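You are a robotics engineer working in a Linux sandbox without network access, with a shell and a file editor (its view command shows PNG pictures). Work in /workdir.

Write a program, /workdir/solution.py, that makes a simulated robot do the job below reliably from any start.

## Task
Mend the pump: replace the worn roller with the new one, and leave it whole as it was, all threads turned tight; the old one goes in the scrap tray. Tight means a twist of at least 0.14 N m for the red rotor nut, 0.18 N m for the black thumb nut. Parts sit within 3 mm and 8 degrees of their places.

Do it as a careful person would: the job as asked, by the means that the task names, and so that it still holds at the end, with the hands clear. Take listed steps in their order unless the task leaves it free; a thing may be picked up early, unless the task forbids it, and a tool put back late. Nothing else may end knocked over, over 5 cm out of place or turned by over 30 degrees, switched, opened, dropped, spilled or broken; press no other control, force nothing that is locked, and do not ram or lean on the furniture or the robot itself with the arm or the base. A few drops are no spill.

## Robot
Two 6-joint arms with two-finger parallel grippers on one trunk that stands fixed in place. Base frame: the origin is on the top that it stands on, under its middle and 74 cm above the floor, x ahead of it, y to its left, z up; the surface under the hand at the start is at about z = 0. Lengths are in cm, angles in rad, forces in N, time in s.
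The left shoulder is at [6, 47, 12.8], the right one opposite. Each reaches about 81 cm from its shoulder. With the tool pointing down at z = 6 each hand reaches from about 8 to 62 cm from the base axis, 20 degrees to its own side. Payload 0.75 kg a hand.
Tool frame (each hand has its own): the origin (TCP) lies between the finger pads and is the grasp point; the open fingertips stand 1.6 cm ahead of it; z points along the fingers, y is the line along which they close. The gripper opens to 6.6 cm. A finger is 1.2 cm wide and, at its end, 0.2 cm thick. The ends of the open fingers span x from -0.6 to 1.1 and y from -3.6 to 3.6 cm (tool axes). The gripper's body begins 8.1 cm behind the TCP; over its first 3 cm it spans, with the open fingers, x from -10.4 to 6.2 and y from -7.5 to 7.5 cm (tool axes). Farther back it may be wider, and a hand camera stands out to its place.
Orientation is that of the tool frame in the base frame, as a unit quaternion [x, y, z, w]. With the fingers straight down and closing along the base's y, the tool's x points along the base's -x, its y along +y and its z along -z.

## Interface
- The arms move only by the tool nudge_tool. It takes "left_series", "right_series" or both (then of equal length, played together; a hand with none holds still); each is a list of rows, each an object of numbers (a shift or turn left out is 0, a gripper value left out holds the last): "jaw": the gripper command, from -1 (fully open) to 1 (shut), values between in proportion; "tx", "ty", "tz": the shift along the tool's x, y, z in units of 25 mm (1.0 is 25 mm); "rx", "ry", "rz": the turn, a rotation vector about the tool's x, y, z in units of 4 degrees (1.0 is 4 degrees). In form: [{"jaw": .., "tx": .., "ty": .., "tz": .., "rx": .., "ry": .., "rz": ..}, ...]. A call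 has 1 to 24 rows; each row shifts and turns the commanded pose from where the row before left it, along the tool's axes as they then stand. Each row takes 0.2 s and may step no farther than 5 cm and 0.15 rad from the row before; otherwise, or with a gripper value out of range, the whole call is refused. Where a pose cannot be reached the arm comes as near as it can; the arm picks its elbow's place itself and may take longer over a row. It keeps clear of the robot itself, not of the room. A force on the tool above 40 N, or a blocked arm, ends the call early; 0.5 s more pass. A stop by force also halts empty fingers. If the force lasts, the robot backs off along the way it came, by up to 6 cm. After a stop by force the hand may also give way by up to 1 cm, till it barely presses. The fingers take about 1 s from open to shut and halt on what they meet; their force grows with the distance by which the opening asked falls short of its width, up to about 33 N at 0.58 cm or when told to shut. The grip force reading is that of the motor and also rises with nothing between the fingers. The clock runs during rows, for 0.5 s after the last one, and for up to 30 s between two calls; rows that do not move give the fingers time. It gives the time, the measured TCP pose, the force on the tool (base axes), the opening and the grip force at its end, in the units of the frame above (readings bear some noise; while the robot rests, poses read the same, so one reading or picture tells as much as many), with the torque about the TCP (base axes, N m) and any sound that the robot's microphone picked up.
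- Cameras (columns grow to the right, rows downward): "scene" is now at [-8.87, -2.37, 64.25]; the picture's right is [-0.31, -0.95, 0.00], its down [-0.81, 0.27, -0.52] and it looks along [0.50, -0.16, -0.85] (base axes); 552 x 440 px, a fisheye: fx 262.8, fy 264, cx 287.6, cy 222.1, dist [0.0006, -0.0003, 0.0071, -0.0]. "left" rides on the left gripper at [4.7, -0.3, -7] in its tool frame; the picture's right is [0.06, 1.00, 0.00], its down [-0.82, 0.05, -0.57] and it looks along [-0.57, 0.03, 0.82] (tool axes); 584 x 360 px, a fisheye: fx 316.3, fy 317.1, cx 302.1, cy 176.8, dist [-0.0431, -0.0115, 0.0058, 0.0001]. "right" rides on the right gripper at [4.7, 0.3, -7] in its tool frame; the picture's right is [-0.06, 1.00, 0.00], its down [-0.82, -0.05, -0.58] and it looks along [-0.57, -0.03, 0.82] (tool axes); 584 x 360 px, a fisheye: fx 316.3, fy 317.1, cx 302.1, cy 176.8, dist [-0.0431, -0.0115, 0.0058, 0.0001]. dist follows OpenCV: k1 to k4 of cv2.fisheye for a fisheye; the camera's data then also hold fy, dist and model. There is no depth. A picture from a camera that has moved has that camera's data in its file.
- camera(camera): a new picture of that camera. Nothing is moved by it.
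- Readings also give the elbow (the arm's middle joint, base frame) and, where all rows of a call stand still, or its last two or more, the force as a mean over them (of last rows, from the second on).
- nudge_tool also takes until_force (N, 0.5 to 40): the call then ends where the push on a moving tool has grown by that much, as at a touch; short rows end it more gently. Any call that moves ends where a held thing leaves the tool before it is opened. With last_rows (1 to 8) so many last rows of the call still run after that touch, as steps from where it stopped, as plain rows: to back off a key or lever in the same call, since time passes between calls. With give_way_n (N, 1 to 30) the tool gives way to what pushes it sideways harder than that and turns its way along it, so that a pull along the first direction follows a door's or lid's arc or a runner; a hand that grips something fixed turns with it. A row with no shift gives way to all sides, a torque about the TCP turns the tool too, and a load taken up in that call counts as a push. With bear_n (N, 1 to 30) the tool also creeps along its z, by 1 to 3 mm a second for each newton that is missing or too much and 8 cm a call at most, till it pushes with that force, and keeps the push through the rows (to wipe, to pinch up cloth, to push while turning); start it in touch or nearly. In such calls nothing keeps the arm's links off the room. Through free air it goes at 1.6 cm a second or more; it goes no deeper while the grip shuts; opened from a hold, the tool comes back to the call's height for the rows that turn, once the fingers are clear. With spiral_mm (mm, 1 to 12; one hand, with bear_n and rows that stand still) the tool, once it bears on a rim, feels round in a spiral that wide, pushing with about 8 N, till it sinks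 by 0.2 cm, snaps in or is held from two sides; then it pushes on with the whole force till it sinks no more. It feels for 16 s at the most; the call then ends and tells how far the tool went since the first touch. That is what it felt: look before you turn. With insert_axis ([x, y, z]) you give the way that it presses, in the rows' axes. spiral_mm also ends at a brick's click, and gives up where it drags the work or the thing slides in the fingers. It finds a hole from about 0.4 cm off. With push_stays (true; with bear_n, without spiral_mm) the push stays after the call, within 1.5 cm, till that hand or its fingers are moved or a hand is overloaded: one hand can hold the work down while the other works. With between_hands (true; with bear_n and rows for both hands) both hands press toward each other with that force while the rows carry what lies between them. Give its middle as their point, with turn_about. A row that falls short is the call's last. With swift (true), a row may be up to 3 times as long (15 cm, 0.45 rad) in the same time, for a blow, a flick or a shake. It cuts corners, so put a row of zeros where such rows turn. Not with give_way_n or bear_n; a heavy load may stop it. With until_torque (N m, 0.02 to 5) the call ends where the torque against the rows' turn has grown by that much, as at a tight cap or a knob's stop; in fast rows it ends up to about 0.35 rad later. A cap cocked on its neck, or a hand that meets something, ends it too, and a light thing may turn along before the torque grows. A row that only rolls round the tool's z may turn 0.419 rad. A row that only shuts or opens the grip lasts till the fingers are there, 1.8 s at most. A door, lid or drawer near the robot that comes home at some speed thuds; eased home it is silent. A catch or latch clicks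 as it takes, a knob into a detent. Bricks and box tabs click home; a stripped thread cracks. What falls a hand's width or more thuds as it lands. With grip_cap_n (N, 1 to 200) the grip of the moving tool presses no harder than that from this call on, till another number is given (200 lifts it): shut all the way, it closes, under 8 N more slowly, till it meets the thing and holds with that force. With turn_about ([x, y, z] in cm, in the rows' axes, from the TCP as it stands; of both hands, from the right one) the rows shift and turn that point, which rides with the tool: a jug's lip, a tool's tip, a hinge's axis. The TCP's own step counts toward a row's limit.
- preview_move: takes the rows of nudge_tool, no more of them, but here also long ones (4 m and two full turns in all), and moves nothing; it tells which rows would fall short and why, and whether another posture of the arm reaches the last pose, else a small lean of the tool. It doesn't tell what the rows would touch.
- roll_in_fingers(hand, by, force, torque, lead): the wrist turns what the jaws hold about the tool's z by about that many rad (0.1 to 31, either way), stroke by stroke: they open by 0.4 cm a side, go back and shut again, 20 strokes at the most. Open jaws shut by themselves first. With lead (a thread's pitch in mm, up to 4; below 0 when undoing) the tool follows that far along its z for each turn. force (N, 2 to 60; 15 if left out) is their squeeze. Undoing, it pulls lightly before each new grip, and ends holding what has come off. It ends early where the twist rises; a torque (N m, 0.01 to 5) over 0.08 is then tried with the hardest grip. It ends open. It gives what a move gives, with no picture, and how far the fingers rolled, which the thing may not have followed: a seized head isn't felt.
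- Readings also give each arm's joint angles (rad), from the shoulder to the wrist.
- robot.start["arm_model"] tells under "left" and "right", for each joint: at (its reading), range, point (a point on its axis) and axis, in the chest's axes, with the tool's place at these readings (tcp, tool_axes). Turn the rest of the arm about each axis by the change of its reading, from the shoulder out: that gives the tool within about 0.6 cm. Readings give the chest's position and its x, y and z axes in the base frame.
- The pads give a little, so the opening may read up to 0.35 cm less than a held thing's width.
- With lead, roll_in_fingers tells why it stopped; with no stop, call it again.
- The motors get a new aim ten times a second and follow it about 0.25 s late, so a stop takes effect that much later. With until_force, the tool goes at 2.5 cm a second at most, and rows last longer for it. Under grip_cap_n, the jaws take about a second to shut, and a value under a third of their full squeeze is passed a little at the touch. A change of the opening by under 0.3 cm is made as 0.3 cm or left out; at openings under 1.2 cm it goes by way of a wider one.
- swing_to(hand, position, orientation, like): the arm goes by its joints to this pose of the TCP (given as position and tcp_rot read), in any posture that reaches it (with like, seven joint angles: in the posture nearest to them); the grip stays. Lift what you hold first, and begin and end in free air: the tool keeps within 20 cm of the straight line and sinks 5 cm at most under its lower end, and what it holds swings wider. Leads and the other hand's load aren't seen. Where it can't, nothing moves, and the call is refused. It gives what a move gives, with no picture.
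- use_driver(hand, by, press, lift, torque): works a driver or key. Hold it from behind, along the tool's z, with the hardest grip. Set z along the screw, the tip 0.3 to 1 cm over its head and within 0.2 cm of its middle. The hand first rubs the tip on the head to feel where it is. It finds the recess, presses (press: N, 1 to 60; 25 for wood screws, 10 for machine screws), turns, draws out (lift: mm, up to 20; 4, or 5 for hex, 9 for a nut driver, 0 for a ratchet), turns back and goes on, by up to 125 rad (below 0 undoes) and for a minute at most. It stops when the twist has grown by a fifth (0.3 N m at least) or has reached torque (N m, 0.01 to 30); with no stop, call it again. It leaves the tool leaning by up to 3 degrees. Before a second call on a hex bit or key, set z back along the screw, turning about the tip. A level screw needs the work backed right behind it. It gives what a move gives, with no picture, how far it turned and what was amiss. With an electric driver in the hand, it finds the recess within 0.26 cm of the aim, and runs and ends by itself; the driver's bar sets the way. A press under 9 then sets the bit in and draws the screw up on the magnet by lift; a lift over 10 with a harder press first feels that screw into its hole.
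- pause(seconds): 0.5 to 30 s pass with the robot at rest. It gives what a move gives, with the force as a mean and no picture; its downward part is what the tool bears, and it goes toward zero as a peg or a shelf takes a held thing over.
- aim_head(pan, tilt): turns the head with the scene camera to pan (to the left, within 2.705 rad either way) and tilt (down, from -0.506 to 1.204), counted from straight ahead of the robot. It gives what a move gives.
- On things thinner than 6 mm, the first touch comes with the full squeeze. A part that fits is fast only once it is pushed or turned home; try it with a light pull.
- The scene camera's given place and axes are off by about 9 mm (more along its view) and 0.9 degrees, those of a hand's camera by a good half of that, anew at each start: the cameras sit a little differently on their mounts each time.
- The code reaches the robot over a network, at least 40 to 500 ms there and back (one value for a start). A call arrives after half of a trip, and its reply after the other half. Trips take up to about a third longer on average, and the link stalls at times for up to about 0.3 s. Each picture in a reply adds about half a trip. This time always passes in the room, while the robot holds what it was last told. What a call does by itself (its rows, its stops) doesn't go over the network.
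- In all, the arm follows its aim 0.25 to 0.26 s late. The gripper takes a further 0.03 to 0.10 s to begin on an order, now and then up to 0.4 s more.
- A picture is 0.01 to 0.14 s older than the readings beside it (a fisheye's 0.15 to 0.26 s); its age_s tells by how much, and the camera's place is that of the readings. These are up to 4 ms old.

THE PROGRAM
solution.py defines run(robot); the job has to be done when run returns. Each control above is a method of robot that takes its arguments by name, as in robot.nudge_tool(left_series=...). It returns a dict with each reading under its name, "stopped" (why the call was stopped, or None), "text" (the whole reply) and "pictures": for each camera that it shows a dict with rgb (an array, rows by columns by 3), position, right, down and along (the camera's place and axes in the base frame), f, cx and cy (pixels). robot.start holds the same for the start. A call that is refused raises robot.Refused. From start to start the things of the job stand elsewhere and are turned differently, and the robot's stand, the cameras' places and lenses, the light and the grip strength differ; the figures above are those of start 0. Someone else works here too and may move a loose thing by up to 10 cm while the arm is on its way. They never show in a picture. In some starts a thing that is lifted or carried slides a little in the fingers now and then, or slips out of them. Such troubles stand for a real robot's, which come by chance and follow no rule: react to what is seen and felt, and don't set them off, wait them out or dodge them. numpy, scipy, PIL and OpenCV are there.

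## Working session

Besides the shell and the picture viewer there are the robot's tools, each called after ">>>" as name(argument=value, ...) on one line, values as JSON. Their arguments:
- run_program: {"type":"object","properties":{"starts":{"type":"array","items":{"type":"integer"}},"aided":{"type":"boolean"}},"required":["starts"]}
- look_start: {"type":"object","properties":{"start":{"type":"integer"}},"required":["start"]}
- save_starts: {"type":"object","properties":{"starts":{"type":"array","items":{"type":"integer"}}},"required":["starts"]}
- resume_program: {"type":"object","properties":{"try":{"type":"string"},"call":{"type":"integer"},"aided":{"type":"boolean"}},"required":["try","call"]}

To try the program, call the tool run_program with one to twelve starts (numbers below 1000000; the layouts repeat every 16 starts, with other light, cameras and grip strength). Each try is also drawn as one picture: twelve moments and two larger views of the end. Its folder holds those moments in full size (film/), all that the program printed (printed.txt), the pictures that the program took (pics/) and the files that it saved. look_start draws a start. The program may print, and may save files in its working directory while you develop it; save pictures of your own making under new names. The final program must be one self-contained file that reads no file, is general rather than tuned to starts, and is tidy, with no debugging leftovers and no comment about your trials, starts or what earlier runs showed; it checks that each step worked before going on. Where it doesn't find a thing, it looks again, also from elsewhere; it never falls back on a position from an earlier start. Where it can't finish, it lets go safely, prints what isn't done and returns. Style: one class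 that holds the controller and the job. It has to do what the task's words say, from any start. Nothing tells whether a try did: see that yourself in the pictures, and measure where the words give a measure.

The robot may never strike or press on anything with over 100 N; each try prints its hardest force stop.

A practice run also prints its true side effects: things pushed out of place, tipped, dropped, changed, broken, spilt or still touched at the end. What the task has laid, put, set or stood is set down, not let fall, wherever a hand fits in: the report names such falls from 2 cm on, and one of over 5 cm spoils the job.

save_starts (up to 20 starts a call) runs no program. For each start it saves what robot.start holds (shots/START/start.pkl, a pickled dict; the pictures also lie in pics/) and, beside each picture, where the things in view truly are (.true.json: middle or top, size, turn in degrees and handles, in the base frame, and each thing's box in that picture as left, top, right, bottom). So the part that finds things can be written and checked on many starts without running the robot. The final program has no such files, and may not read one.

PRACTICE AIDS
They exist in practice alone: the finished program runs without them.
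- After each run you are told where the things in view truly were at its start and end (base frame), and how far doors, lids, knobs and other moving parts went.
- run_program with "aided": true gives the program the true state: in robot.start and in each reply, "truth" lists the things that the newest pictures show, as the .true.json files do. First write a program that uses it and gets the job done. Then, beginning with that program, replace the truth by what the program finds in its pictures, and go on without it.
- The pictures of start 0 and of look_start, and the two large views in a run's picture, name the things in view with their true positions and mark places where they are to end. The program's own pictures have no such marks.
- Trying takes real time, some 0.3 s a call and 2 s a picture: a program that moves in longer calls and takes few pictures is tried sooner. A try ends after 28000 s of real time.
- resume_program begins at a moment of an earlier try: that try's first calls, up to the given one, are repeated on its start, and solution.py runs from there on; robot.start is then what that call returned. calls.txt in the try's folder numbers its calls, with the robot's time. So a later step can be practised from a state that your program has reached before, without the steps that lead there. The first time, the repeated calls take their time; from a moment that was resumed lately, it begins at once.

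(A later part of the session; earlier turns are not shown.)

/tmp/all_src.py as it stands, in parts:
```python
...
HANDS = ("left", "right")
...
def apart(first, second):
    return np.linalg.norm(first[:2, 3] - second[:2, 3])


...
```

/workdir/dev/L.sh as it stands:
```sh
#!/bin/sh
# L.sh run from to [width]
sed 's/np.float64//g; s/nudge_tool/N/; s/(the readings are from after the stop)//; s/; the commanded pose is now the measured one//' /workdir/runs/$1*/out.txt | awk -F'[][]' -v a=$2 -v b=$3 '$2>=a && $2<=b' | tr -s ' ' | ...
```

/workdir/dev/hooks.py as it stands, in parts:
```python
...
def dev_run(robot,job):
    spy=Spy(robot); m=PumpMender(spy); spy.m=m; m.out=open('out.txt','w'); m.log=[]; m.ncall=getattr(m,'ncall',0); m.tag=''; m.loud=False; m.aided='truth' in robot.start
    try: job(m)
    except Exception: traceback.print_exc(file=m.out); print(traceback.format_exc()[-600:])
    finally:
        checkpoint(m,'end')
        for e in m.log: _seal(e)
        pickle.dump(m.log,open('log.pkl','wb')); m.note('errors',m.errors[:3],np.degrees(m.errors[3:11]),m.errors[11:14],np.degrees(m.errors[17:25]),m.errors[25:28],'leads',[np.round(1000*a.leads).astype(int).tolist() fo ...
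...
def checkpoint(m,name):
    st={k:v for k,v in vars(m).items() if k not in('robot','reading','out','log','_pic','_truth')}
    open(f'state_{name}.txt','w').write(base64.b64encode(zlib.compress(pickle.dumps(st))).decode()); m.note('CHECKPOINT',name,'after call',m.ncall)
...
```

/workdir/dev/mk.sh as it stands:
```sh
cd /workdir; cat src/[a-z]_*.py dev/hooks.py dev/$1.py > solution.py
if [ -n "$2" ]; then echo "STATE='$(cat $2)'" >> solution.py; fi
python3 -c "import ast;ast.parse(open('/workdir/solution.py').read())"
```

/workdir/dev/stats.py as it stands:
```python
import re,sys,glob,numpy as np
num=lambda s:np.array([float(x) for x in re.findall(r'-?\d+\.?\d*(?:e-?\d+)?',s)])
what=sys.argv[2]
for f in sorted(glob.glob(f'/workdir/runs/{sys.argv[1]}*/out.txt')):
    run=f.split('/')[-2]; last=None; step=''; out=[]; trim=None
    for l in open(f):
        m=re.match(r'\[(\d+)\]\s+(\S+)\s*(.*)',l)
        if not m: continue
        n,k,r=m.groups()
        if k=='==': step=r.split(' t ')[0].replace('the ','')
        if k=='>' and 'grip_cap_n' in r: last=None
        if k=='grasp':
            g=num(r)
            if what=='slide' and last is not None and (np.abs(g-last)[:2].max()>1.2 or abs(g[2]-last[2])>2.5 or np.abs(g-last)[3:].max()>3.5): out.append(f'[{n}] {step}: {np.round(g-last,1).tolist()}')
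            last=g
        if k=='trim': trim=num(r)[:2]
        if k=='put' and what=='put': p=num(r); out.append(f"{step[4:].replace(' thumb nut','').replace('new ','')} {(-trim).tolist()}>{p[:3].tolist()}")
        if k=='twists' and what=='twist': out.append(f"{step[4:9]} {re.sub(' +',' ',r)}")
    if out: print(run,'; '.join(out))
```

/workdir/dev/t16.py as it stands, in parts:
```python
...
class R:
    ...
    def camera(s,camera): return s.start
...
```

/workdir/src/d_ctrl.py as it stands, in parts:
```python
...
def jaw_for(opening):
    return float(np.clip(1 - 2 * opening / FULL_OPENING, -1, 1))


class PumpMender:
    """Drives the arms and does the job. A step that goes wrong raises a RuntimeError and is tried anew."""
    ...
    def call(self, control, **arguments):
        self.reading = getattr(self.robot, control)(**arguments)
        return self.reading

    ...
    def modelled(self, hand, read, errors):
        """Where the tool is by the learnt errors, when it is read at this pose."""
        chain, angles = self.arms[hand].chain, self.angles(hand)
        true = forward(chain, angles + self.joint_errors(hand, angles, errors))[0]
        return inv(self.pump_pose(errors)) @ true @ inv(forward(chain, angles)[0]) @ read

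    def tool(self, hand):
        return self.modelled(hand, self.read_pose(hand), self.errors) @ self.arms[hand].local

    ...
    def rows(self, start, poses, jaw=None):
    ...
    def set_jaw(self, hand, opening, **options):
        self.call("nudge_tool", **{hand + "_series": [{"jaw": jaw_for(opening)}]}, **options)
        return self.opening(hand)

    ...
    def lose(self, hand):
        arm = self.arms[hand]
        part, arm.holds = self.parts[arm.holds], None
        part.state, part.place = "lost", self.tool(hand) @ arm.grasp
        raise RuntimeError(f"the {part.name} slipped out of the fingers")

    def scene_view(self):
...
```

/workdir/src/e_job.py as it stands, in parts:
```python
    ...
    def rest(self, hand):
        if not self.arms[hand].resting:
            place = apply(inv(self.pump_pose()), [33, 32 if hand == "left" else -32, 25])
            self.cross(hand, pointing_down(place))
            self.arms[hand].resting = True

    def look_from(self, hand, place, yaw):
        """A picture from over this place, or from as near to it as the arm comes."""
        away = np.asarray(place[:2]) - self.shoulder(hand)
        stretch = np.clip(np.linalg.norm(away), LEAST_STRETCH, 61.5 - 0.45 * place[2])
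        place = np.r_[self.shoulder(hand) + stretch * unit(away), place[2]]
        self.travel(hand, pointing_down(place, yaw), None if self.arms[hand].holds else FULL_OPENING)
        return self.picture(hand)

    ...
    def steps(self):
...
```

>>> run_program(starts=[32,33,34,36,37,38,39,40,41,43,45,47], aided=true)

```text
start 32: the program ran to its end; ended at 788 s after 437 calls; force stops 0; side effects: none; picture: runs/021_start32/film.png
truly, at the start (base frame, cm): steel rotor middle [29.7, 3.0, 7.3], turned -90.0 degrees; roller middle [38.5, -5.6, 1.1], turned 44.0 degrees; blue rotor disc middle [29.7, 3.0, 8.9], turned -90.0 degrees; amber pump guard middle [29.7, 3.0, 11.7], turned -90.0 degrees; black thumb nut middle [29.7, 9.0, 13.0], turned -90.0 degrees; black thumb nut middle [29.7, -3.0, 13.0], turned -90.0 degrees; worn roller middle [27.8, 3.0, 7.3], turned -90.0 degrees; scrap tray top [30.2, -16.6, 0.4], turned -41.0 degrees; scrap tray middle [30.2, -16.6, 1.4], turned -41.0 degrees; leaflet middle [51.5, 9.6, 13.3], turned -90.0 degrees; filling nozzle middle [27.2, 40.2, 3.4], turned 90.0 degrees; green piston middle [32.2, 40.2, 4.0], turned 90.0 degrees; filling nozzle middle [27.2, 45.0, 3.4], turned 90.0 degrees; red piston middle [32.2, 45.0, 4.0], turned 90.0 degrees; grey parts block middle [29.7, 45.0, 1.4], turned -90.0 degrees; purple nozzle cap middle [19.7, 45.0, 0.8], turned 90.0 degrees
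truly, at the end (base frame, cm): steel rotor middle [29.7, 3.0, 7.3], turned -89.0 degrees; roller middle [27.8, 2.9, 7.3], turned -119.0 degrees; roller middle [29.7, 1.1, 7.3], turned -89.0 degrees; blue rotor disc middle [29.7, 3.0, 8.9], turned -88.0 degrees; amber pump guard middle [29.7, 3.0, 11.7], turned -90.0 degrees; black thumb nut middle [29.7, 9.0, 13.0], turned -115.0 degrees; black thumb nut middle [29.7, -3.0, 13.0], turned 59.0 degrees; worn roller middle [30.3, -16.6, 1.5], turned -144.0 degrees; scrap tray top [30.2, -16.6, 0.4], turned -41.0 degrees; green piston middle [32.2, 40.2, 4.0], turned 90.0 degrees; filling nozzle middle [27.2, 40.2, 3.4], turned 90.0 degrees; red piston middle [32.2, 45.0, 4.0], turned 90.0 degrees; filling nozzle middle [27.2, 45.0, 3.4], turned 90.0 degrees; yellow piston middle [32.2, 49.8, 4.0], turned 90.0 degrees; grey parts block middle [29.7, 45.0, 1.4], turned -90.0 degrees; filling nozzle middle [27.2, 49.8, 3.4], turned 90.0 degrees
take off the guard: the guard slipped out of the fingers
The pump is mended.

start 33: the program ran to its end; ended at 723 s after 386 calls; force stops 0; side effects: none; picture: runs/021_start33/film.png
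truly, at the start (base frame, cm): steel rotor middle [29.7, -7.0, 7.3], turned -90.0 degrees; roller middle [8.6, -7.2, 1.1], turned -86.0 degrees; blue rotor disc middle [29.7, -7.0, 8.9], turned -90.0 degrees; amber pump guard middle [29.7, -7.0, 11.7], turned -90.0 degrees; black thumb nut middle [29.7, -1.0, 13.0], turned -90.0 degrees; black thumb nut middle [29.7, -13.0, 13.0], turned -90.0 degrees; scrap tray top [31.8, -25.9, 0.4], turned -110.0 degrees; yellow piston middle [32.2, 39.8, 4.0], turned 90.0 degrees; leaflet middle [53.5, 59.0, 13.3], turned -90.0 degrees; red piston middle [32.2, 35.0, 4.0], turned 90.0 degrees; filling nozzle middle [27.2, 39.8, 3.4], turned 90.0 degrees; scrap tray middle [31.8, -25.9, 1.4], turned -110.0 degrees; filling nozzle middle [27.2, 35.0, 3.4], turned 90.0 degrees; green piston middle [32.2, 30.2, 4.0], turned 90.0 degrees; grey parts block middle [29.7, 35.0, 1.4], turned -90.0 degrees; filling nozzle middle [27.2, 30.2, 3.4], turned 90.0 degrees
truly, at the end (base frame, cm): steel rotor middle [29.7, -6.9, 7.3], turned -91.0 degrees; roller middle [27.8, -6.9, 7.3], turned -43.0 degrees; blue rotor disc middle [29.7, -6.9, 8.9], turned -90.0 degrees; amber pump guard middle [29.7, -7.0, 11.7], turned -90.0 degrees; black thumb nut middle [29.7, -1.0, 13.0], turned 79.0 degrees; black thumb nut middle [29.7, -13.0, 13.0], turned 54.0 degrees; worn roller middle [31.9, -26.0, 1.5], turned -91.0 degrees; scrap tray top [31.8, -25.9, 0.4], turned -110.0 degrees; green piston middle [32.2, 30.2, 4.0], turned 90.0 degrees; red piston middle [32.2, 35.0, 4.0], turned 90.0 degrees; filling nozzle middle [27.2, 30.2, 3.4], turned 90.0 degrees; filling nozzle middle [27.2, 35.0, 3.4], turned 90.0 degrees; yellow piston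 middle [32.2, 39.8, 4.0], turned 90.0 degrees; filling nozzle middle [27.2, 39.8, 3.4], turned 90.0 degrees; grey parts block middle [29.7, 35.0, 1.4], turned -90.0 degrees; scrap tray middle [31.8, -25.9, 1.4], turned -110.0 degrees
The pump is mended.

start 34: the program ran to its end; ended at 890 s after 423 calls; force stops 0; side effects: none; picture: runs/021_start34/film.png
truly, at the start (base frame, cm): steel rotor middle [29.7, 3.0, 7.3], turned -90.0 degrees; roller middle [38.5, 6.0, 1.1], turned -127.0 degrees; blue rotor disc middle [29.7, 3.0, 8.9], turned -90.0 degrees; amber pump guard middle [29.7, 3.0, 11.7], turned -90.0 degrees; black thumb nut middle [29.7, 9.0, 13.0], turned -90.0 degrees; black thumb nut middle [29.7, -3.0, 13.0], turned -90.0 degrees; worn roller middle [27.8, 3.0, 7.3], turned -90.0 degrees; scrap tray top [19.9, -13.8, 0.4], turned 153.0 degrees; scrap tray middle [19.9, -13.8, 1.4], turned 153.0 degrees; leaflet middle [52.2, 3.7, 13.3], turned -89.0 degrees; filling nozzle middle [27.2, 40.2, 3.4], turned 90.0 degrees; green piston middle [32.2, 40.2, 4.0], turned 90.0 degrees; filling nozzle middle [27.2, 45.0, 3.4], turned 90.0 degrees; yellow pump cylinder middle [-7.3, -13.5, 2.8], turned -86.0 degrees; red piston middle [32.2, 45.0, 4.0], turned 90.0 degrees; grey parts block middle [29.7, 45.0, 1.4], turned -90.0 degrees
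truly, at the end (base frame, cm): steel rotor middle [29.7, 3.0, 7.3], turned -91.0 degrees; roller middle [27.8, 3.0, 7.3], turned 38.0 degrees; roller middle [29.7, 1.1, 7.3], turned -77.0 degrees; blue rotor disc middle [29.7, 3.0, 8.9], turned -91.0 degrees; amber pump guard middle [29.8, 3.0, 11.7], turned -90.0 degrees; black thumb nut middle [29.7, 9.0, 13.0], turned -133.0 degrees; black thumb nut middle [29.7, -3.0, 13.0], turned 91.0 degrees; worn roller middle [19.9, -13.7, 1.5], turned 3.0 degrees; scrap tray top [19.9, -13.8, 0.4], turned 153.0 degrees; green piston middle [32.2, 40.2, 4.0], turned 90.0 degrees; filling nozzle middle [27.2, 40.2, 3.4], turned 90.0 degrees; red piston middle [32.2, 45.0, 4.0], turned 90.0 degrees; filling nozzle middle [27.2, 45.0, 3.4], turned 90.0 degrees; yellow piston middle [32.2, 49.8, 4.0], turned 90.0 degrees; grey parts block middle [29.7, 45.0, 1.4], turned -90.0 degrees; filling nozzle middle [27.2, 49.8, 3.4], turned 90.0 degrees
fit the rotor nut: the rotor nut is no longer where it was
The pump is mended.

start 36: the program ran to its end; ended at 770 s after 426 calls; force stops 0; side effects: none; picture: runs/021_start36/film.png
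truly, at the start (base frame, cm): steel rotor middle [34.7, 3.0, 7.3], turned -90.0 degrees; roller middle [18.2, -1.2, 1.1], turned 141.0 degrees; blue rotor disc middle [34.7, 3.0, 8.9], turned -90.0 degrees; amber pump guard middle [34.7, 3.0, 11.7], turned -90.0 degrees; black thumb nut middle [34.7, 9.0, 13.0], turned -90.0 degrees; black thumb nut middle [34.7, -3.0, 13.0], turned -90.0 degrees; worn roller middle [32.8, 3.0, 7.3], turned -90.0 degrees; scrap tray top [24.2, -13.1, 0.4], turned 73.0 degrees; scrap tray middle [24.2, -13.1, 1.4], turned 73.0 degrees; filling nozzle middle [32.2, 40.2, 3.4], turned 90.0 degrees; leaflet middle [51.9, -2.0, 13.3], turned -86.0 degrees; green piston middle [37.2, 40.2, 4.0], turned 90.0 degrees; filling nozzle middle [32.2, 45.0, 3.4], turned 90.0 degrees; red piston middle [37.2, 45.0, 4.0], turned 90.0 degrees; grey parts block middle [34.7, 45.0, 1.4], turned -90.0 degrees; yellow pump cylinder middle [-2.3, -13.5, 2.8], turned -86.0 degrees
truly, at the end (base frame, cm): steel rotor middle [34.7, 3.0, 7.3], turned -91.0 degrees; roller middle [32.8, 3.0, 7.3], turned -145.0 degrees; roller middle [34.7, 1.2, 7.3], turned -91.0 degrees; blue rotor disc middle [34.7, 3.0, 8.9], turned -91.0 degrees; amber pump guard middle [34.7, 3.0, 11.7], turned -90.0 degrees; black thumb nut middle [34.7, 9.0, 13.0], turned 143.0 degrees; black thumb nut middle [34.7, -3.0, 13.0], turned -58.0 degrees; worn roller middle [24.3, -13.0, 1.5], turned 72.0 degrees; scrap tray top [24.2, -13.1, 0.4], turned 73.0 degrees; filling nozzle middle [32.2, 40.2, 3.4], turned 90.0 degrees; green piston middle [37.2, 40.2, 4.0], turned 90.0 degrees; filling nozzle middle [32.2, 45.0, 3.4], turned 90.0 degrees; red piston middle [37.2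, 45.0, 4.0], turned 90.0 degrees; grey parts block middle [34.7, 45.0, 1.4], turned -90.0 degrees; filling nozzle middle [32.2, 49.8, 3.4], turned 90.0 degrees; yellow piston middle [37.2, 49.8, 4.0], turned 90.0 degrees
The pump is mended.

start 37: the program ran to its end; ended at 813 s after 438 calls; force stops 0; side effects: none; picture: runs/021_start37/film.png
truly, at the start (base frame, cm): steel rotor middle [34.7, 3.0, 7.3], turned -90.0 degrees; roller middle [20.2, -7.4, 1.1], turned 166.0 degrees; blue rotor disc middle [34.7, 3.0, 8.9], turned -90.0 degrees; amber pump guard middle [34.7, 3.0, 11.7], turned -90.0 degrees; black thumb nut middle [34.7, 9.0, 13.0], turned -90.0 degrees; black thumb nut middle [34.7, -3.0, 13.0], turned -90.0 degrees; worn roller middle [32.8, 3.0, 7.3], turned -90.0 degrees; scrap tray top [32.2, -18.2, 0.4], turned -47.0 degrees; scrap tray middle [32.2, -18.2, 1.4], turned -47.0 degrees; leaflet middle [53.2, -1.9, 13.3], turned -88.0 degrees; filling nozzle middle [32.2, 40.2, 3.4], turned 90.0 degrees; green piston middle [37.2, 40.2, 4.0], turned 90.0 degrees; filling nozzle middle [32.2, 45.0, 3.4], turned 90.0 degrees; red piston middle [37.2, 45.0, 4.0], turned 90.0 degrees; grey parts block middle [34.7, 45.0, 1.4], turned -90.0 degrees; purple nozzle cap middle [24.7, 45.0, 0.8], turned 90.0 degrees
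truly, at the end (base frame, cm): steel rotor middle [34.7, 3.0, 7.3], turned -90.0 degrees; roller middle [32.8, 3.0, 7.3], turned -103.0 degrees; roller middle [34.7, 1.1, 7.3], turned -91.0 degrees; blue rotor disc middle [34.7, 3.0, 8.9], turned -90.0 degrees; amber pump guard middle [34.7, 3.0, 11.7], turned -90.0 degrees; black thumb nut middle [34.7, 9.0, 13.0], turned -154.0 degrees; black thumb nut middle [34.7, -3.0, 13.0], turned 86.0 degrees; worn roller middle [32.3, -17.8, 1.5], turned 165.0 degrees; scrap tray top [32.2, -18.1, 0.4], turned -47.0 degrees; filling nozzle middle [32.2, 40.2, 3.4], turned 90.0 degrees; green piston middle [37.2, 40.2, 4.0], turned 90.0 degrees; filling nozzle middle [32.2, 45.0, 3.4], turned 90.0 degrees; red piston middle [37.2, 45.0, 4.0], turned 90.0 degrees; grey parts block middle [34.7, 45.0, 1.4], turned -90.0 degrees; filling nozzle middle [32.2, 49.8, 3.4], turned 90.0 degrees; yellow piston middle [37.2, 49.8, 4.0], turned 90.0 degrees
The pump is mended.

start 38: the program ran to its end; ended at 702 s after 377 calls; force stops 0; side effects: none; picture: runs/021_start38/film.png
truly, at the start (base frame, cm): steel rotor middle [34.7, -7.0, 7.3], turned -90.0 degrees; roller middle [35.9, -21.9, 1.1], turned -122.0 degrees; roller middle [36.6, -7.0, 7.3], turned -90.0 degrees; roller middle [34.7, -5.1, 7.3], turned -90.0 degrees; blue rotor disc middle [34.7, -7.0, 8.9], turned -90.0 degrees; amber pump guard middle [34.7, -7.0, 11.7], turned -90.0 degrees; black thumb nut middle [34.7, -1.0, 13.0], turned -90.0 degrees; black thumb nut middle [34.7, -13.0, 13.0], turned -90.0 degrees; worn roller middle [32.8, -7.0, 7.3], turned -90.0 degrees; scrap tray top [40.6, -34.6, 0.4], turned -84.0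 degrees; yellow piston middle [37.2, 39.8, 4.0], turned 90.0 degrees; filling nozzle middle [32.2, 39.8, 3.4], turned 90.0 degrees; red piston middle [37.2, 35.0, 4.0], turned 90.0 degrees; filling nozzle middle [32.2, 35.0, 3.4], turned 90.0 degrees; green piston middle [37.2, 30.2, 4.0], turned 90.0 degrees; leaflet middle [58.6, 59.0, 13.3], turned -90.0 degrees
truly, at the end (base frame, cm): steel rotor middle [34.7, -7.0, 7.3], turned -90.0 degrees; roller middle [32.9, -7.0, 7.3], turned -61.0 degrees; blue rotor disc middle [34.8, -7.0, 8.9], turned -90.0 degrees; amber pump guard middle [34.7, -7.0, 11.7], turned -90.0 degrees; black thumb nut middle [34.7, -1.0, 13.0], turned 64.0 degrees; black thumb nut middle [34.7, -13.0, 13.0], turned -46.0 degrees; worn roller middle [40.8, -34.7, 1.5], turned -142.0 degrees; scrap tray top [40.6, -34.6, 0.4], turned -84.0 degrees; filling nozzle middle [32.2, 30.2, 3.4], turned 90.0 degrees; filling nozzle middle [32.2, 35.0, 3.4], turned 90.0 degrees; green piston middle [37.2, 30.2, 4.0], turned 90.0 degrees; red piston middle [37.2, 35.0, 4.0], turned 90.0 degrees; filling nozzle middle [32.2, 39.8, 3.4], turned 90.0 degrees; yellow piston middle [37.2, 39.8, 4.0], turned 90.0 degrees; grey parts block middle [34.7, 35.0, 1.4], turned -90.0 degrees; scrap tray middle [40.6, -34.6, 1.4], turned -84.0 degrees
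The pump is mended.

start 39: the program ran to its end; ended at 1011 s after 432 calls; force stops 0; side effects: none; picture: runs/021_start39/film.png
truly, at the start (base frame, cm): steel rotor middle [34.7, 3.0, 7.3], turned -90.0 degrees; roller middle [42.0, -8.1, 1.1], turned 91.0 degrees; blue rotor disc middle [34.7, 3.0, 8.9], turned -90.0 degrees; amber pump guard middle [34.7, 3.0, 11.7], turned -90.0 degrees; black thumb nut middle [34.7, 9.0, 13.0], turned -90.0 degrees; black thumb nut middle [34.7, -3.0, 13.0], turned -90.0 degrees; worn roller middle [32.8, 3.0, 7.3], turned -90.0 degrees; scrap tray top [29.5, -30.0, 0.4], turned 42.0 degrees; scrap tray middle [29.5, -30.0, 1.4], turned 42.0 degrees; leaflet middle [56.6, 1.3, 13.3], turned -94.0 degrees; filling nozzle middle [32.2, 40.2, 3.4], turned 90.0 degrees; green piston middle [37.2, 40.2, 4.0], turned 90.0 degrees; filling nozzle middle [32.2, 45.0, 3.4], turned 90.0 degrees; red piston middle [37.2, 45.0, 4.0], turned 90.0 degrees; yellow pump cylinder middle [-2.3, -13.5, 2.8], turned -86.0 degrees; purple nozzle cap middle [24.7, 45.0, 0.8], turned 90.0 degrees
truly, at the end (base frame, cm): steel rotor middle [34.7, 3.0, 7.3], turned -89.0 degrees; roller middle [32.9, 3.0, 7.3], turned 150.0 degrees; roller middle [34.8, 1.1, 7.3], turned -89.0 degrees; blue rotor disc middle [34.7, 3.0, 8.9], turned -89.0 degrees; amber pump guard middle [34.7, 3.0, 11.7], turned -90.0 degrees; black thumb nut middle [34.7, 9.0, 13.0], turned 66.0 degrees; black thumb nut middle [34.7, -3.0, 13.0], turned 41.0 degrees; worn roller middle [29.8, -29.8, 1.5], turned 162.0 degrees; scrap tray top [29.5, -30.0, 0.4], turned 42.0 degrees; filling nozzle middle [32.2, 40.2, 3.4], turned 90.0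 degrees; green piston middle [37.2, 40.2, 4.0], turned 90.0 degrees; filling nozzle middle [32.2, 45.0, 3.4], turned 90.0 degrees; red piston middle [37.2, 45.0, 4.0], turned 90.0 degrees; scrap tray middle [29.5, -30.0, 1.4], turned 42.0 degrees; grey parts block middle [34.7, 45.0, 1.4], turned -90.0 degrees; filling nozzle middle [32.2, 49.8, 3.4], turned 90.0 degrees
The pump is mended.

start 40: the program ran to its end; ended at 761 s after 382 calls; force stops 0; side effects: none; picture: runs/021_start40/film.png
truly, at the start (base frame, cm): steel rotor middle [29.7, -2.0, 7.3], turned -90.0 degrees; roller middle [20.7, -26.0, 1.1], turned -84.0 degrees; blue rotor disc middle [29.7, -2.0, 8.9], turned -90.0 degrees; amber pump guard middle [29.7, -2.0, 11.7], turned -90.0 degrees; black thumb nut middle [29.7, 4.0, 13.0], turned -90.0 degrees; black thumb nut middle [29.7, -8.0, 13.0], turned -90.0 degrees; scrap tray top [33.6, -24.8, 0.4], turned -93.0 degrees; scrap tray middle [33.6, -24.8, 1.4], turned -93.0 degrees; leaflet middle [53.6, -2.0, 13.3], turned -90.0 degrees; filling nozzle middle [27.2, 35.2, 3.4], turned 90.0 degrees; green piston middle [32.2, 35.2, 4.0], turned 90.0 degrees; filling nozzle middle [27.2, 40.0, 3.4], turned 90.0 degrees; red piston middle [32.2, 40.0, 4.0], turned 90.0 degrees; grey parts block middle [29.7, 40.0, 1.4], turned -90.0 degrees; purple nozzle cap middle [19.7, 40.0, 0.8], turned 90.0 degrees; filling nozzle middle [27.2, 44.8, 3.4], turned 90.0 degrees
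truly, at the end (base frame, cm): steel rotor middle [29.7, -2.0, 7.3], turned -92.0 degrees; roller middle [27.8, -1.9, 7.3], turned -129.0 degrees; blue rotor disc middle [29.7, -1.9, 8.9], turned -91.0 degrees; amber pump guard middle [29.7, -2.0, 11.7], turned -90.0 degrees; black thumb nut middle [29.7, 4.0, 13.0], turned 101.0 degrees; black thumb nut middle [29.7, -8.0, 13.0], turned -168.0 degrees; worn roller middle [33.3, -24.7, 1.5], turned -85.0 degrees; scrap tray top [33.6, -24.8, 0.4], turned -93.0 degrees; green piston middle [32.2, 35.2, 4.0], turned 90.0 degrees; filling nozzle middle [27.2, 35.2, 3.4], turned 90.0 degrees; red piston middle [32.2, 40.0, 4.0], turned 90.0 degrees; filling nozzle middle [27.2, 40.0, 3.4], turned 90.0 degrees; yellow piston middle [32.2, 44.8, 4.0], turned 90.0 degrees; filling nozzle middle [27.2, 44.8, 3.4], turned 90.0 degrees; grey parts block middle [29.7, 40.0, 1.4], turned -90.0 degrees; scrap tray middle [33.6, -24.8, 1.4], turned -93.0 degrees
The pump is mended.

start 41: the program ran to its end; ended at 720 s after 387 calls; force stops 0; side effects: none; picture: runs/021_start41/film.png
truly, at the start (base frame, cm): steel rotor middle [34.7, -2.0, 7.3], turned -90.0 degrees; roller middle [39.6, -13.8, 1.1], turned 142.0 degrees; blue rotor disc middle [34.7, -2.0, 8.9], turned -90.0 degrees; amber pump guard middle [34.7, -2.0, 11.7], turned -90.0 degrees; black thumb nut middle [34.7, 4.0, 13.0], turned -90.0 degrees; black thumb nut middle [34.7, -8.0, 13.0], turned -90.0 degrees; worn roller middle [32.8, -2.0, 7.3], turned -90.0 degrees; scrap tray top [35.0, -26.4, 0.4], turned -133.0 degrees; scrap tray middle [35.0, -26.4, 1.4], turned -133.0 degrees; leaflet middle [54.6, 5.9, 13.3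], turned -83.0 degrees; filling nozzle middle [32.2, 35.2, 3.4], turned 90.0 degrees; green piston middle [37.2, 35.2, 4.0], turned 90.0 degrees; yellow pump cylinder middle [-2.3, -18.5, 2.8], turned -86.0 degrees; filling nozzle middle [32.2, 40.0, 3.4], turned 90.0 degrees; red piston middle [37.2, 40.0, 4.0], turned 90.0 degrees; grey parts block middle [34.7, 40.0, 1.4], turned -90.0 degrees
truly, at the end (base frame, cm): steel rotor middle [34.7, -2.0, 7.3], turned -92.0 degrees; roller middle [32.9, -1.9, 7.3], turned -173.0 degrees; roller middle [34.7, -3.9, 7.3], turned -92.0 degrees; blue rotor disc middle [34.7, -2.0, 8.9], turned -92.0 degrees; amber pump guard middle [34.8, -2.0, 11.7], turned -90.0 degrees; black thumb nut middle [34.7, 4.0, 13.0], turned -132.0 degrees; black thumb nut middle [34.7, -8.0, 13.0], turned 78.0 degrees; worn roller middle [35.3, -26.3, 1.5], turned -104.0 degrees; scrap tray top [35.0, -26.4, 0.4], turned -133.0 degrees; filling nozzle middle [32.2, 35.2, 3.4], turned 90.0 degrees; green piston middle [37.2, 35.2, 4.0], turned 90.0 degrees; filling nozzle middle [32.2, 40.0, 3.4], turned 90.0 degrees; red piston middle [37.2, 40.0, 4.0], turned 90.0 degrees; filling nozzle middle [32.2, 44.8, 3.4], turned 90.0 degrees; yellow piston middle [37.2, 44.8, 4.0], turned 90.0 degrees; grey parts block middle [34.7, 40.0, 1.4], turned -90.0 degrees
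The pump is mended.

start 43: the program ran to its end; ended at 828 s after 431 calls; force stops 0; side effects: none; picture: runs/021_start43/film.png
truly, at the start (base frame, cm): steel rotor middle [34.7, 3.0, 7.3], turned -90.0 degrees; roller middle [39.3, 18.6, 1.1], turned 130.0 degrees; blue rotor disc middle [34.7, 3.0, 8.9], turned -90.0 degrees; amber pump guard middle [34.7, 3.0, 11.7], turned -90.0 degrees; black thumb nut middle [34.7, 9.0, 13.0], turned -90.0 degrees; black thumb nut middle [34.7, -3.0, 13.0], turned -90.0 degrees; worn roller middle [32.8, 3.0, 7.3], turned -90.0 degrees; scrap tray top [21.2, -13.4, 0.4], turned 123.0 degrees; scrap tray middle [21.2, -13.4, 1.4], turned 123.0 degrees; leaflet middle [54.0, -8.2, 13.3], turned -82.0 degrees; filling nozzle middle [32.2, 40.2, 3.4], turned 90.0 degrees; green piston middle [37.2, 40.2, 4.0], turned 90.0 degrees; yellow pump cylinder middle [-2.3, -13.5, 2.8], turned -86.0 degrees; filling nozzle middle [32.2, 45.0, 3.4], turned 90.0 degrees; red piston middle [37.2, 45.0, 4.0], turned 90.0 degrees; purple nozzle cap middle [24.7, 45.0, 0.8], turned 90.0 degrees
truly, at the end (base frame, cm): steel rotor middle [34.7, 3.0, 7.3], turned -90.0 degrees; roller middle [32.8, 3.0, 7.3], turned -169.0 degrees; roller middle [34.7, 1.1, 7.3], turned -90.0 degrees; blue rotor disc middle [34.7, 3.0, 8.9], turned -90.0 degrees; amber pump guard middle [34.8, 3.0, 11.7], turned -90.0 degrees; black thumb nut middle [34.7, 9.0, 13.0], turned -175.0 degrees; black thumb nut middle [34.7, -3.0, 13.0], turned -118.0 degrees; worn roller middle [21.1, -13.8, 1.5], turned -176.0 degrees; scrap tray top [21.2, -13.4, 0.4], turned 123.0 degrees; filling nozzle middle [32.2, 40.2, 3.4],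 turned 90.0 degrees; green piston middle [37.2, 40.2, 4.0], turned 90.0 degrees; filling nozzle middle [32.2, 45.0, 3.4], turned 90.0 degrees; red piston middle [37.2, 45.0, 4.0], turned 90.0 degrees; grey parts block middle [34.7, 45.0, 1.4], turned -90.0 degrees; filling nozzle middle [32.2, 49.8, 3.4], turned 90.0 degrees; yellow piston middle [37.2, 49.8, 4.0], turned 90.0 degrees
The pump is mended.

start 45: the program ran to its end; ended at 836 s after 429 calls; force stops 0; side effects: none; picture: runs/021_start45/film.png
truly, at the start (base frame, cm): steel rotor middle [34.7, 3.0, 7.3], turned -90.0 degrees; roller middle [44.5, 2.1, 1.1], turned 138.0 degrees; blue rotor disc middle [34.7, 3.0, 8.9], turned -90.0 degrees; amber pump guard middle [34.7, 3.0, 11.7], turned -90.0 degrees; black thumb nut middle [34.7, 9.0, 13.0], turned -90.0 degrees; black thumb nut middle [34.7, -3.0, 13.0], turned -90.0 degrees; worn roller middle [32.8, 3.0, 7.3], turned -90.0 degrees; scrap tray top [18.3, -7.2, 0.4], turned -68.0 degrees; scrap tray middle [18.3, -7.2, 1.4], turned -68.0 degrees; leaflet middle [58.6, 3.0, 13.3], turned -90.0 degrees; yellow pump cylinder middle [-2.3, -13.5, 2.8], turned -86.0 degrees; filling nozzle middle [32.2, 40.2, 3.4], turned 90.0 degrees; green piston middle [37.2, 40.2, 4.0], turned 90.0 degrees; filling nozzle middle [32.2, 45.0, 3.4], turned 90.0 degrees; red piston middle [37.2, 45.0, 4.0], turned 90.0 degrees
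truly, at the end (base frame, cm): steel rotor middle [34.7, 3.0, 7.3], turned -89.0 degrees; roller middle [32.8, 3.0, 7.3], turned -164.0 degrees; roller middle [34.8, 1.1, 7.3], turned -89.0 degrees; blue rotor disc middle [34.7, 3.0, 8.9], turned -89.0 degrees; amber pump guard middle [34.8, 3.0, 11.7], turned -90.0 degrees; black thumb nut middle [34.7, 9.0, 13.0], turned 69.0 degrees; black thumb nut middle [34.7, -3.0, 13.0], turned -106.0 degrees; worn roller middle [18.3, -7.6, 1.5], turned -6.0 degrees; scrap tray top [18.3, -7.2, 0.4], turned -68.0 degrees; filling nozzle middle [32.2, 40.2, 3.4], turned 90.0 degrees; green piston middle [37.2, 40.2, 4.0], turned 90.0 degrees; filling nozzle middle [32.2, 45.0, 3.4], turned 90.0 degrees; red piston middle [37.2, 45.0, 4.0], turned 90.0 degrees; filling nozzle middle [32.2, 49.8, 3.4], turned 90.0 degrees; grey parts block middle [34.7, 45.0, 1.4], turned -90.0 degrees; yellow piston middle [37.2, 49.8, 4.0], turned 90.0 degrees
The pump is mended.

start 47: the program ran to its end; ended at 835 s after 451 calls; force stops 0; side effects: none; picture: runs/021_start47/film.png
truly, at the start (base frame, cm): steel rotor middle [34.7, 3.0, 7.3], turned -90.0 degrees; roller middle [29.1, -13.8, 1.1], turned 175.0 degrees; blue rotor disc middle [34.7, 3.0, 8.9], turned -90.0 degrees; amber pump guard middle [34.7, 3.0, 11.7], turned -90.0 degrees; black thumb nut middle [34.7, 9.0, 13.0], turned -90.0 degrees; black thumb nut middle [34.7, -3.0, 13.0], turned -90.0 degrees; worn roller middle [32.8, 3.0, 7.3], turned -90.0 degrees; scrap tray top [39.2, -12.8, 0.4], turned -17.0 degrees; scrap tray middle [39.2, -12.8, 1.4], turned -17.0 degrees; filling nozzle middle [32.2, 40.2, 3.4], turned 90.0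 degrees; leaflet middle [58.6, 3.0, 13.3], turned -90.0 degrees; green piston middle [37.2, 40.2, 4.0], turned 90.0 degrees; yellow pump cylinder middle [-2.3, -13.5, 2.8], turned -86.0 degrees; filling nozzle middle [32.2, 45.0, 3.4], turned 90.0 degrees; red piston middle [37.2, 45.0, 4.0], turned 90.0 degrees; purple nozzle cap middle [24.7, 45.0, 0.8], turned 90.0 degrees
truly, at the end (base frame, cm): steel rotor middle [34.7, 3.0, 7.3], turned -88.0 degrees; roller middle [32.8, 2.9, 7.3], turned -163.0 degrees; roller middle [34.8, 1.1, 7.3], turned -88.0 degrees; blue rotor disc middle [34.7, 3.0, 8.9], turned -88.0 degrees; amber pump guard middle [34.7, 3.0, 11.7], turned -90.0 degrees; black thumb nut middle [34.7, 9.0, 13.0], turned -163.0 degrees; black thumb nut middle [34.7, -3.0, 13.0], turned 57.0 degrees; worn roller middle [39.5, -12.9, 1.5], turned 180.0 degrees; scrap tray top [39.2, -12.8, 0.4], turned -17.0 degrees; filling nozzle middle [32.2, 40.2, 3.4], turned 90.0 degrees; green piston middle [37.2, 40.2, 4.0], turned 90.0 degrees; filling nozzle middle [32.2, 45.0, 3.4], turned 90.0 degrees; red piston middle [37.2, 45.0, 4.0], turned 90.0 degrees; grey parts block middle [34.7, 45.0, 1.4], turned -90.0 degrees; filling nozzle middle [32.2, 49.8, 3.4], turned 90.0 degrees; yellow piston middle [37.2, 49.8, 4.0], turned 90.0 degrees
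fit the new roller: the new roller is no longer where it was
The pump is mended.
```

```bash
cd /workdir && python3 dev/stats.py 021 twist | cut -c1-260; python3 dev/stats.py 021 slide | cut -c1-300; cat > dev/st2.py <<'E'
import re,glob,sys,numpy as np
S={'take':[], 'fit':[]}; T=[]
for f in sorted(glob.glob(f'/workdir/runs/{sys.argv[1]}*/out.txt')):
    step=''
    for l in open(f):
        if '==' in l: step=l.split('==')[1].split()[0]
        if ' stroke' in l: S[step].append([float(x) for x in re.findall(r'-?\d+\.\d*',l.split('off')[1])])
for k,v in S.items():
    v=np.array(v); print(k,len(v),'z pct',np.percentile(v[:,2],[0,5,50,95,100]),'xy pct',np.percentile(np.hypot(v[:,0],v[:,1]),[50,95,100]).round(1))
E
python3 dev/st2.py 020; python3 dev/st2.py 021; n=$(grep -m1 'slipped out' runs/021_start32/out.txt | sed 's/\[\([0-9]*\)\].*/\1/'); sh dev/L.sh 021_start32 $((n-6)) $((n+14)) 190 | grep -v -E 'learn|local'
```

```text
021_start32 rotor [0. 0.5 0.53] off 0.07; right [0. 0.25 0.26 0.35 0.4 ] off 0.09; left  [0. 0.28 0.38 0.44] off 0.08
021_start33 rotor [0. 0.26 0.25 0.25 0.41] off 0.04; right [0. 0.28 0.29 0.34 0.39] off 0.04; left  [0. 0.24 0.25 0.3 0.32 0.4 ] off 0.19
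021_start34 rotor [0. 0.17 0.23 0.27 0.24 0.55] off 0.04; right [0. 0.34 0.33 0.44] off 0.04; left  [0. 0.15 0.24 0.29 0.41 0.48] off 0.02
021_start36 rotor [0. 0.26 0.28 0.38] off 0.13; right [0. 0.45 0.57] off 0.07; left  [0. 0.23 0.25 0.3 0.35 0.44] off 0.02
021_start37 rotor [0. 0.26 0.22 0.24 0.29 0.27] off 0.04; right [0. 0.25 0.28 0.34 0.47] off 0.06; left  [0. 0.31 0.37 0.4 ] off 0.04
021_start38 rotor [0. 0.41 0.55] off 0.05; right [0. 0.22 0.27 0.34 0.42] off 0.08; left  [0. 0.29 0.37 0.45] off 0.09
021_start39 rotor [0. 0.26 0.29 0.31] off 0.16; right [0. 0.22 0.2 0.31 0.38 0.4 ] off 0.17; left  [0. 0.26 0.27 0.4 0.37] off 0.04
021_start40 rotor [0. 0.23 0.21 0.27 0.28 0.26 0.52] off 0.06; right [0. 0.19 0.21 0.27 0.37 0.4 ] off 0.03; left  [0. 0.22 0.23 0.27 0.27 0.41 0.45] off 0.11
021_start41 rotor [0. 0.19 0.28 0.3 ] off 0.09; right [0. 0.31 0.4 0.45] off 0.1; left  [0. 0.33 0.21 0.23 0.39 0.46] off 0.01
021_start43 rotor [0. 0.2 0.25 0.27 0.26 0.25 0.22 0.47] off 0.08; right [0. 0.34 0.32 0.42] off 0.09; left  [0. 0.24 0.26 0.35 0.42] off 0.06
021_start45 rotor [0. 0.27 0.32] off 0.1; right [0. 0.35 0.28 0.26 0.35 0.39] off 0.04; left  [0. 0.2 0.28 0.34 0.39] off 0.07
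021_start47 rotor [0. 0.27 0.32] off 0.12; right [0. 0.24 0.3 0.37 0.44] off 0.09; left  [0. 0.43 0.39] off 0.08
021_start32 [337] fit guard 0: [-4.1, 0.0, 0.1, 0.3, -3.6]
021_start33 [192] fit new roller 0: [2.4, 0.0, 3.4, -26.5, -1.9]
021_start34 [245] fit disc 0: [0.8, -0.2, -0.7, -10.0, -0.9]
021_start36 [255] fit disc 0: [0.6, -0.1, 0.1, -7.1, -0.8]; [261] fit disc 0: [1.4, -0.1, -1.0, -15.1, 0.2]
021_start37 [338] fit guard 0: [-1.6, 0.1, -0.3, -0.1, 3.4]
take 252 z pct [-3.1    0.155  2.2    4.445  6.9  ] xy pct [0.6 1.7 3.1]
fit 136 z pct [-8.2   -5.425 -0.85   1.525  7.6  ] xy pct [ 1.   3.2 10.2]
take 252 z pct [-1.6    0.2    2.1    3.645  4.6  ] xy pct [0.5 1.4 2.2]
fit 216 z pct [-7.4   -3.025 -0.15   1.7    4.1  ] xy pct [0.7 2.4 4.5]
[94] part guard [-0. -0. 11.34] tilt 0.2 50 0.79 #19
[94] trim left [ 0.6 -0.1 0. ] [ 0.3 -0.1 0.1] [ 3. -5.1 -1.7 0.3 -2.3 -2.6]
[95] trim left [0.1 0.3 2. ] [-0.1 0.2 -0.2] [ 1. -4.4 -2. 0.7 -0.8 -0.6]
[96] > N left {'grip_cap_n': 200} t 218.0 at [-0.03 -0.21 12.68] F [-0.5, 1.7, 4.6] Tz -0.03 w 5.3 32.4 roll -0.508 lead [ 1 -6 -4 1 1 -1] 
[98] part guard [-0.09 0.03 12.82] tilt 0.8 46 0.87 #20
[98] grasp [ 1.9 0.1 13.1] [-0.3 -0. ]
[99] > N left {} t 221.5 at [-0.04 -0.28 17.23] F [3.2, -7.4, 3.4] Tz 0.01 w 0.0 23.4 roll -0.51 lead [ -3 -33 -23 1 12 -3] stopped in row 4 (left hand): the held thing left the tool
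[99] !! the guard slipped out of the fingers
[99] == take off the guard 1 t 221.5
[102] part guard [ 0.05 -0.01 11.32] tilt 0.1 50 0.79 #21
[104] part guard [ 0. -0.01 11.39] tilt 0.2 50 0.79 #22
[104] trim left [0.2 0.1 0. ] [ 0.3 0.2 -0.2] [ 3. -15.5 -16.4 -0.4 6.2 1.4]
[105] trim left [0.4 1. 1.1] [-0.1 -0. 0. ] [-1.8 -9.4 9. 1.7 -8.3 -4. ]
[106] > N left {'grip_cap_n': 200} t 227.7 at [-0.06 -0.3 12.74] F [-5.6, 9.6, 0.4] Tz 0.0 w 5.3 32.9 roll -0.515 lead [ -2 -13 9 1 -11 -4] 
[108] part guard [-0.06 -0.04 12.78] tilt 1.2 43 0.81 #23
[108] grasp [ 2. 0.1 14. ] [ 0.1 -1.6]
[112] part guard [-14.13 0.02 3.71] tilt 1.0 54 1.0 #25
[112] grasp [ 2.7 0.2 14.2] [ 0.3 -0.6]
```

```bash
cd /workdir && python3 dev/stats.py 021 put | cut -c1-520
```

```text
021_start32 roller 0 [0.8, -0.5]>[-1.1, 0.3, 20.0]; disc 0 [-0.3, 0.6]>[-0.5, 0.1, 8.9]; rotor nut 0 [-0.5, -0.2]>[-0.5, 0.1, 0.6]; guard 0 [1.1, 0.5]>[-0.0, -3.8, 5.2]; right 0 [-0.0, 0.1]>[0.0, -0.7, 0.8]; left 0 [-0.1, 0.3]>[-0.2, -0.2, 0.5]
021_start33 roller 0 [0.2, -0.1]>[-1.9, 0.7, 17.9]; disc 0 [0.6, -0.8]>[-0.7, -0.1, 6.5]; rotor nut 0 [0.1, 0.1]>[0.1, 0.2, -0.7]; guard 0 [-0.0, 0.5]>[0.4, 0.2, 6.6]; right 0 [0.6, 0.2]>[1.1, -0.0, -0.8]; left 0 [-0.0, -0.2]>[1.1, 1.0, -0.1]
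021_start34 roller 0 [0.0, 0.4]>[-0.2, 0.0, 16.1]; disc 0 [1.0, 0.3]>[-1.3, 1.0, 5.5]; rotor nut 1 [0.5, 0.3]>[-0.2, 0.8, 0.1]; guard 0 [0.6, -0.0]>[0.2, -0.2, 10.1]; right 0 [-0.2, 0.3]>[0.3, -1.2, 0.3]; left 0 [0.3, 0.4]>[-0.0, 0.0, 0.4]
021_start36 roller 0 [0.6, 0.4]>[-0.5, -1.1, 27.7]; roller 0 [-0.6, -0.0]>[-0.4, -0.1, 16.8]; disc 0 [-0.4, 0.2]>[-0.8, 0.1, 16.6]; disc 0 [-0.4, 0.3]>[-2.5, 1.6, 6.9]; rotor nut 0 [-0.4, -0.3]>[-0.2, -0.4, 2.3]; guard 0 [-0.8, -0.5]>[0.1, 0.0, 12.6]; right 0 [-0.2, -0.1]>[-0.4, 0.0, 0.6]; left 0 [-0.3, -0.4]>[-0.2, -0.4, -0.1]
021_start37 roller 0 [0.1, 0.7]>[-0.4, 0.3, 15.7]; disc 0 [-0.4, -0.1]>[-0.1, 0.9, 8.9]; rotor nut 0 [0.0, 0.1]>[-0.0, 0.8, 0.9]; guard 0 [0.1, 0.7]>[-0.3, -1.9, 8.7]; right 0 [0.3, 0.1]>[1.2, 0.8, 0.3]; left 0 [-0.2, 0.3]>[-0.1, 0.1, 0.1]
021_start38 roller 0 [-0.4, 0.3]>[-0.2, 0.1, 19.4]; disc 0 [-0.2, -0.4]>[-1.5, -0.0, 7.0]; rotor nut 0 [-0.3, 0.2]>[-1.2, 0.4, 0.7]; guard 0 [0.5, 0.5]>[0.1, -0.0, 4.1]; right 0 [-0.4, -0.3]>[0.0, 0.0, 0.5]; left 0 [0.3, 0.1]>[0.1, -0.1, 1.3]
021_start39 roller 0 [0.2, 0.3]>[0.1, -1.1, 26.2]; disc 0 [0.4, -0.0]>[-0.2, 0.1, 7.7]; rotor nut 0 [-0.4, -0.5]>[-0.0, 1.2, -0.4]; guard 0 [0.5, -0.8]>[0.0, -0.1, 14.8]; right 0 [0.1, 0.6]>[0.8, 0.2, 0.1]; left 0 [-0.6, 0.4]>[0.3, 0.6, -0.1]
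021_start40 roller 0 [0.3, -0.3]>[-0.2, 0.3, 17.3]; disc 0 [0.7, 0.4]>[-0.6, -0.2, 7.8]; rotor nut 0 [-0.4, -0.4]>[0.3, 0.1, 0.4]; guard 0 [0.5, 0.1]>[0.1, -0.2, 6.1]; right 0 [-0.1, -0.6]>[0.6, -0.4, 0.3]; left 0 [0.0, 0.1]>[-0.2, -0.2, 0.4]
021_start41 roller 0 [0.2, -0.5]>[-0.4, 0.5, 19.6]; disc 0 [-0.2, 1.0]>[-0.6, 0.0, 18.2]; disc 0 [0.3, -0.5]>[-0.9, 0.2, 8.9]; rotor nut 0 [-0.3, -0.2]>[0.1, 0.3, 2.2]; guard 0 [0.1, -0.3]>[-0.4, -0.1, 9.2]; right 0 [0.1, -0.5]>[-0.4, 0.1, 1.1]; left 0 [-0.5, -0.1]>[-0.1, -0.1, 0.4]
021_start43 roller 0 [-0.1, 0.3]>[-0.3, 0.9, 18.3]; disc 0 [0.7, 0.5]>[-0.6, 0.2, 8.8]; rotor nut 0 [0.1, 0.6]>[-0.6, 0.8, 0.2]; guard 0 [-0.6, 0.4]>[-0.3, -0.0, 6.9]; right 0 [0.3, -0.2]>[0.8, 0.3, 1.3]; left 0 [0.1, 0.3]>[-1.0, 0.4, 0.3]
021_start45 roller 0 [0.2, -0.3]>[-0.5, -0.4, 17.1]; disc 0 [-0.5, 0.8]>[0.6, 0.1, 10.4]; rotor nut 0 [0.0, 0.1]>[-0.7, 0.7, -0.0]; guard 0 [-0.3, 0.1]>[0.4, -0.1, 9.6]; right 0 [0.3, -0.4]>[0.1, 0.4, 0.6]; left 0 [0.2, 0.2]>[-0.7, 0.5, 0.6]
021_start47 roller 1 [-0.2, -0.7]>[0.0, -1.2, 18.0]; disc 0 [-1.1, 0.0]>[-0.3, 0.6, 6.6]; rotor nut 0 [0.4, -0.4]>[-0.4, -0.3, 0.8]; guard 0 [0.1, -0.2]>[0.2, 0.6, 12.5]; right 0 [-0.3, 0.3]>[-0.9, -1.2, 3.6]; right 0 [0.4, -0.2]>[0.8, -0.8, 0.6]; left 0 [0.4, -0.2]>[-0.1, -0.2, 0.7]
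```

```bash
cd /workdir && cat > dev/e2.py <<'E'

# drops things on purpose, to practise picking them up again
RATE=0.03
def _truth_of(m,tag):
    T=m.robot.camera(camera='scene').get('truth') or []
    c=np.r_[np.round((m.errors[:2]-[29.7,3])/5)*5+[29.7,3],0]
    m.note('   TRUE',tag,'; '.join(f"{t['name'][-10:]} {np.round(np.array(t['centre'])-c,1).tolist()} y{t['yaw']:.0f} t{t['tilt']:.0f}" for t in T if 'centre' in t and any(n in t['name'] for n in('nut','roller','disc','guard'))))
_send=PumpMender.send
def _send2(self,hand,poses,jaw=None,**o):
    arm=self.arms[hand]
    if not hasattr(self,'rng'): self.rng=np.random.default_rng(int(abs(self.robot.start['pictures']['scene']['rgb'].astype(int).sum()))); self.dropped=[]
    if arm.holds and jaw is None and len(poses)>3 and (self.tag,) not in self.dropped:
        part=self.parts[arm.holds]; low=(self.tool(hand)@arm.grasp)
        hits=np.flatnonzero(self.rng.random(len(poses))<RATE)
        zs=[(self.modelled(hand,p,self.errors)@arm.grasp) for p in poses]
        hits=[k for k in hits if zs[k][2,3]>(part.seat[2,3]+part.entry+0.8 if apart(zs[k],part.seat)<3 else 1.5)]
        if hits:
            k=hits[0]; rows=self.rows(arm.command,poses[:k+4][:24])
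            try:
                for r in rows[k:]: r['jaw']=jaw_for(part.width+0.5)
                self.call('nudge_tool',**{hand+'_series':rows})
            except self.robot.Refused: return _send(self,hand,poses,jaw,**o)
            self.dropped.append((self.tag,)); arm.command=None; self.set_jaw(hand,0)
            self.note('!! DROP',part.name,np.round(zs[k][:3,3],1))
            try: self.lose(hand)
            finally: checkpoint(self,f'drop{len(self.dropped)}')
    return _send(self,hand,poses,jaw,**o)
PumpMender.send=_send2
_attempt=PumpMender.attempt
def _survey_truth(m):
    for h in HANDS: m.rest(h)
    _truth_of(m,'after')
    m.scene_view(); m.look_from('right',[-3,-3,20],0.0)
    T=m._truth or []; c=np.r_[np.round((m.errors[:2]-[29.7,3])/5)*5+[29.7,3],0]
    m.note('   TRUE hand','; '.join(f"{t['name'][-10:]} {np.round(np.array(t['centre'])-c,1).tolist()} y{t['yaw']:.0f} t{t['tilt']:.0f}" for t in T if 'centre' in t and any(n in t['name'] for n in('nut','roller','disc','guard'))))
def job(m):
    global RATE
    RATE=0.09
    for title,step,*a in m.steps()[:10]:
        m.tag=title; m.note('==',title)
        for m.setbacks in range(3):
            try: step(*a); break
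            except RuntimeError as e:
                m.note('!!',e)
                if 'slipped out' in str(e): _survey_truth(m); break
        m.step_done(m.__dict__.get('left',16)-1)
def run(robot): dev_run(robot,job)
E
sh dev/mk.sh e2; grep CHECKPOINT runs/021_start33/out.txt | head -3
```

```text
[6] CHECKPOINT 15 after call 6
[16] CHECKPOINT 14 after call 16
[27] CHECKPOINT 13 after call 27
```

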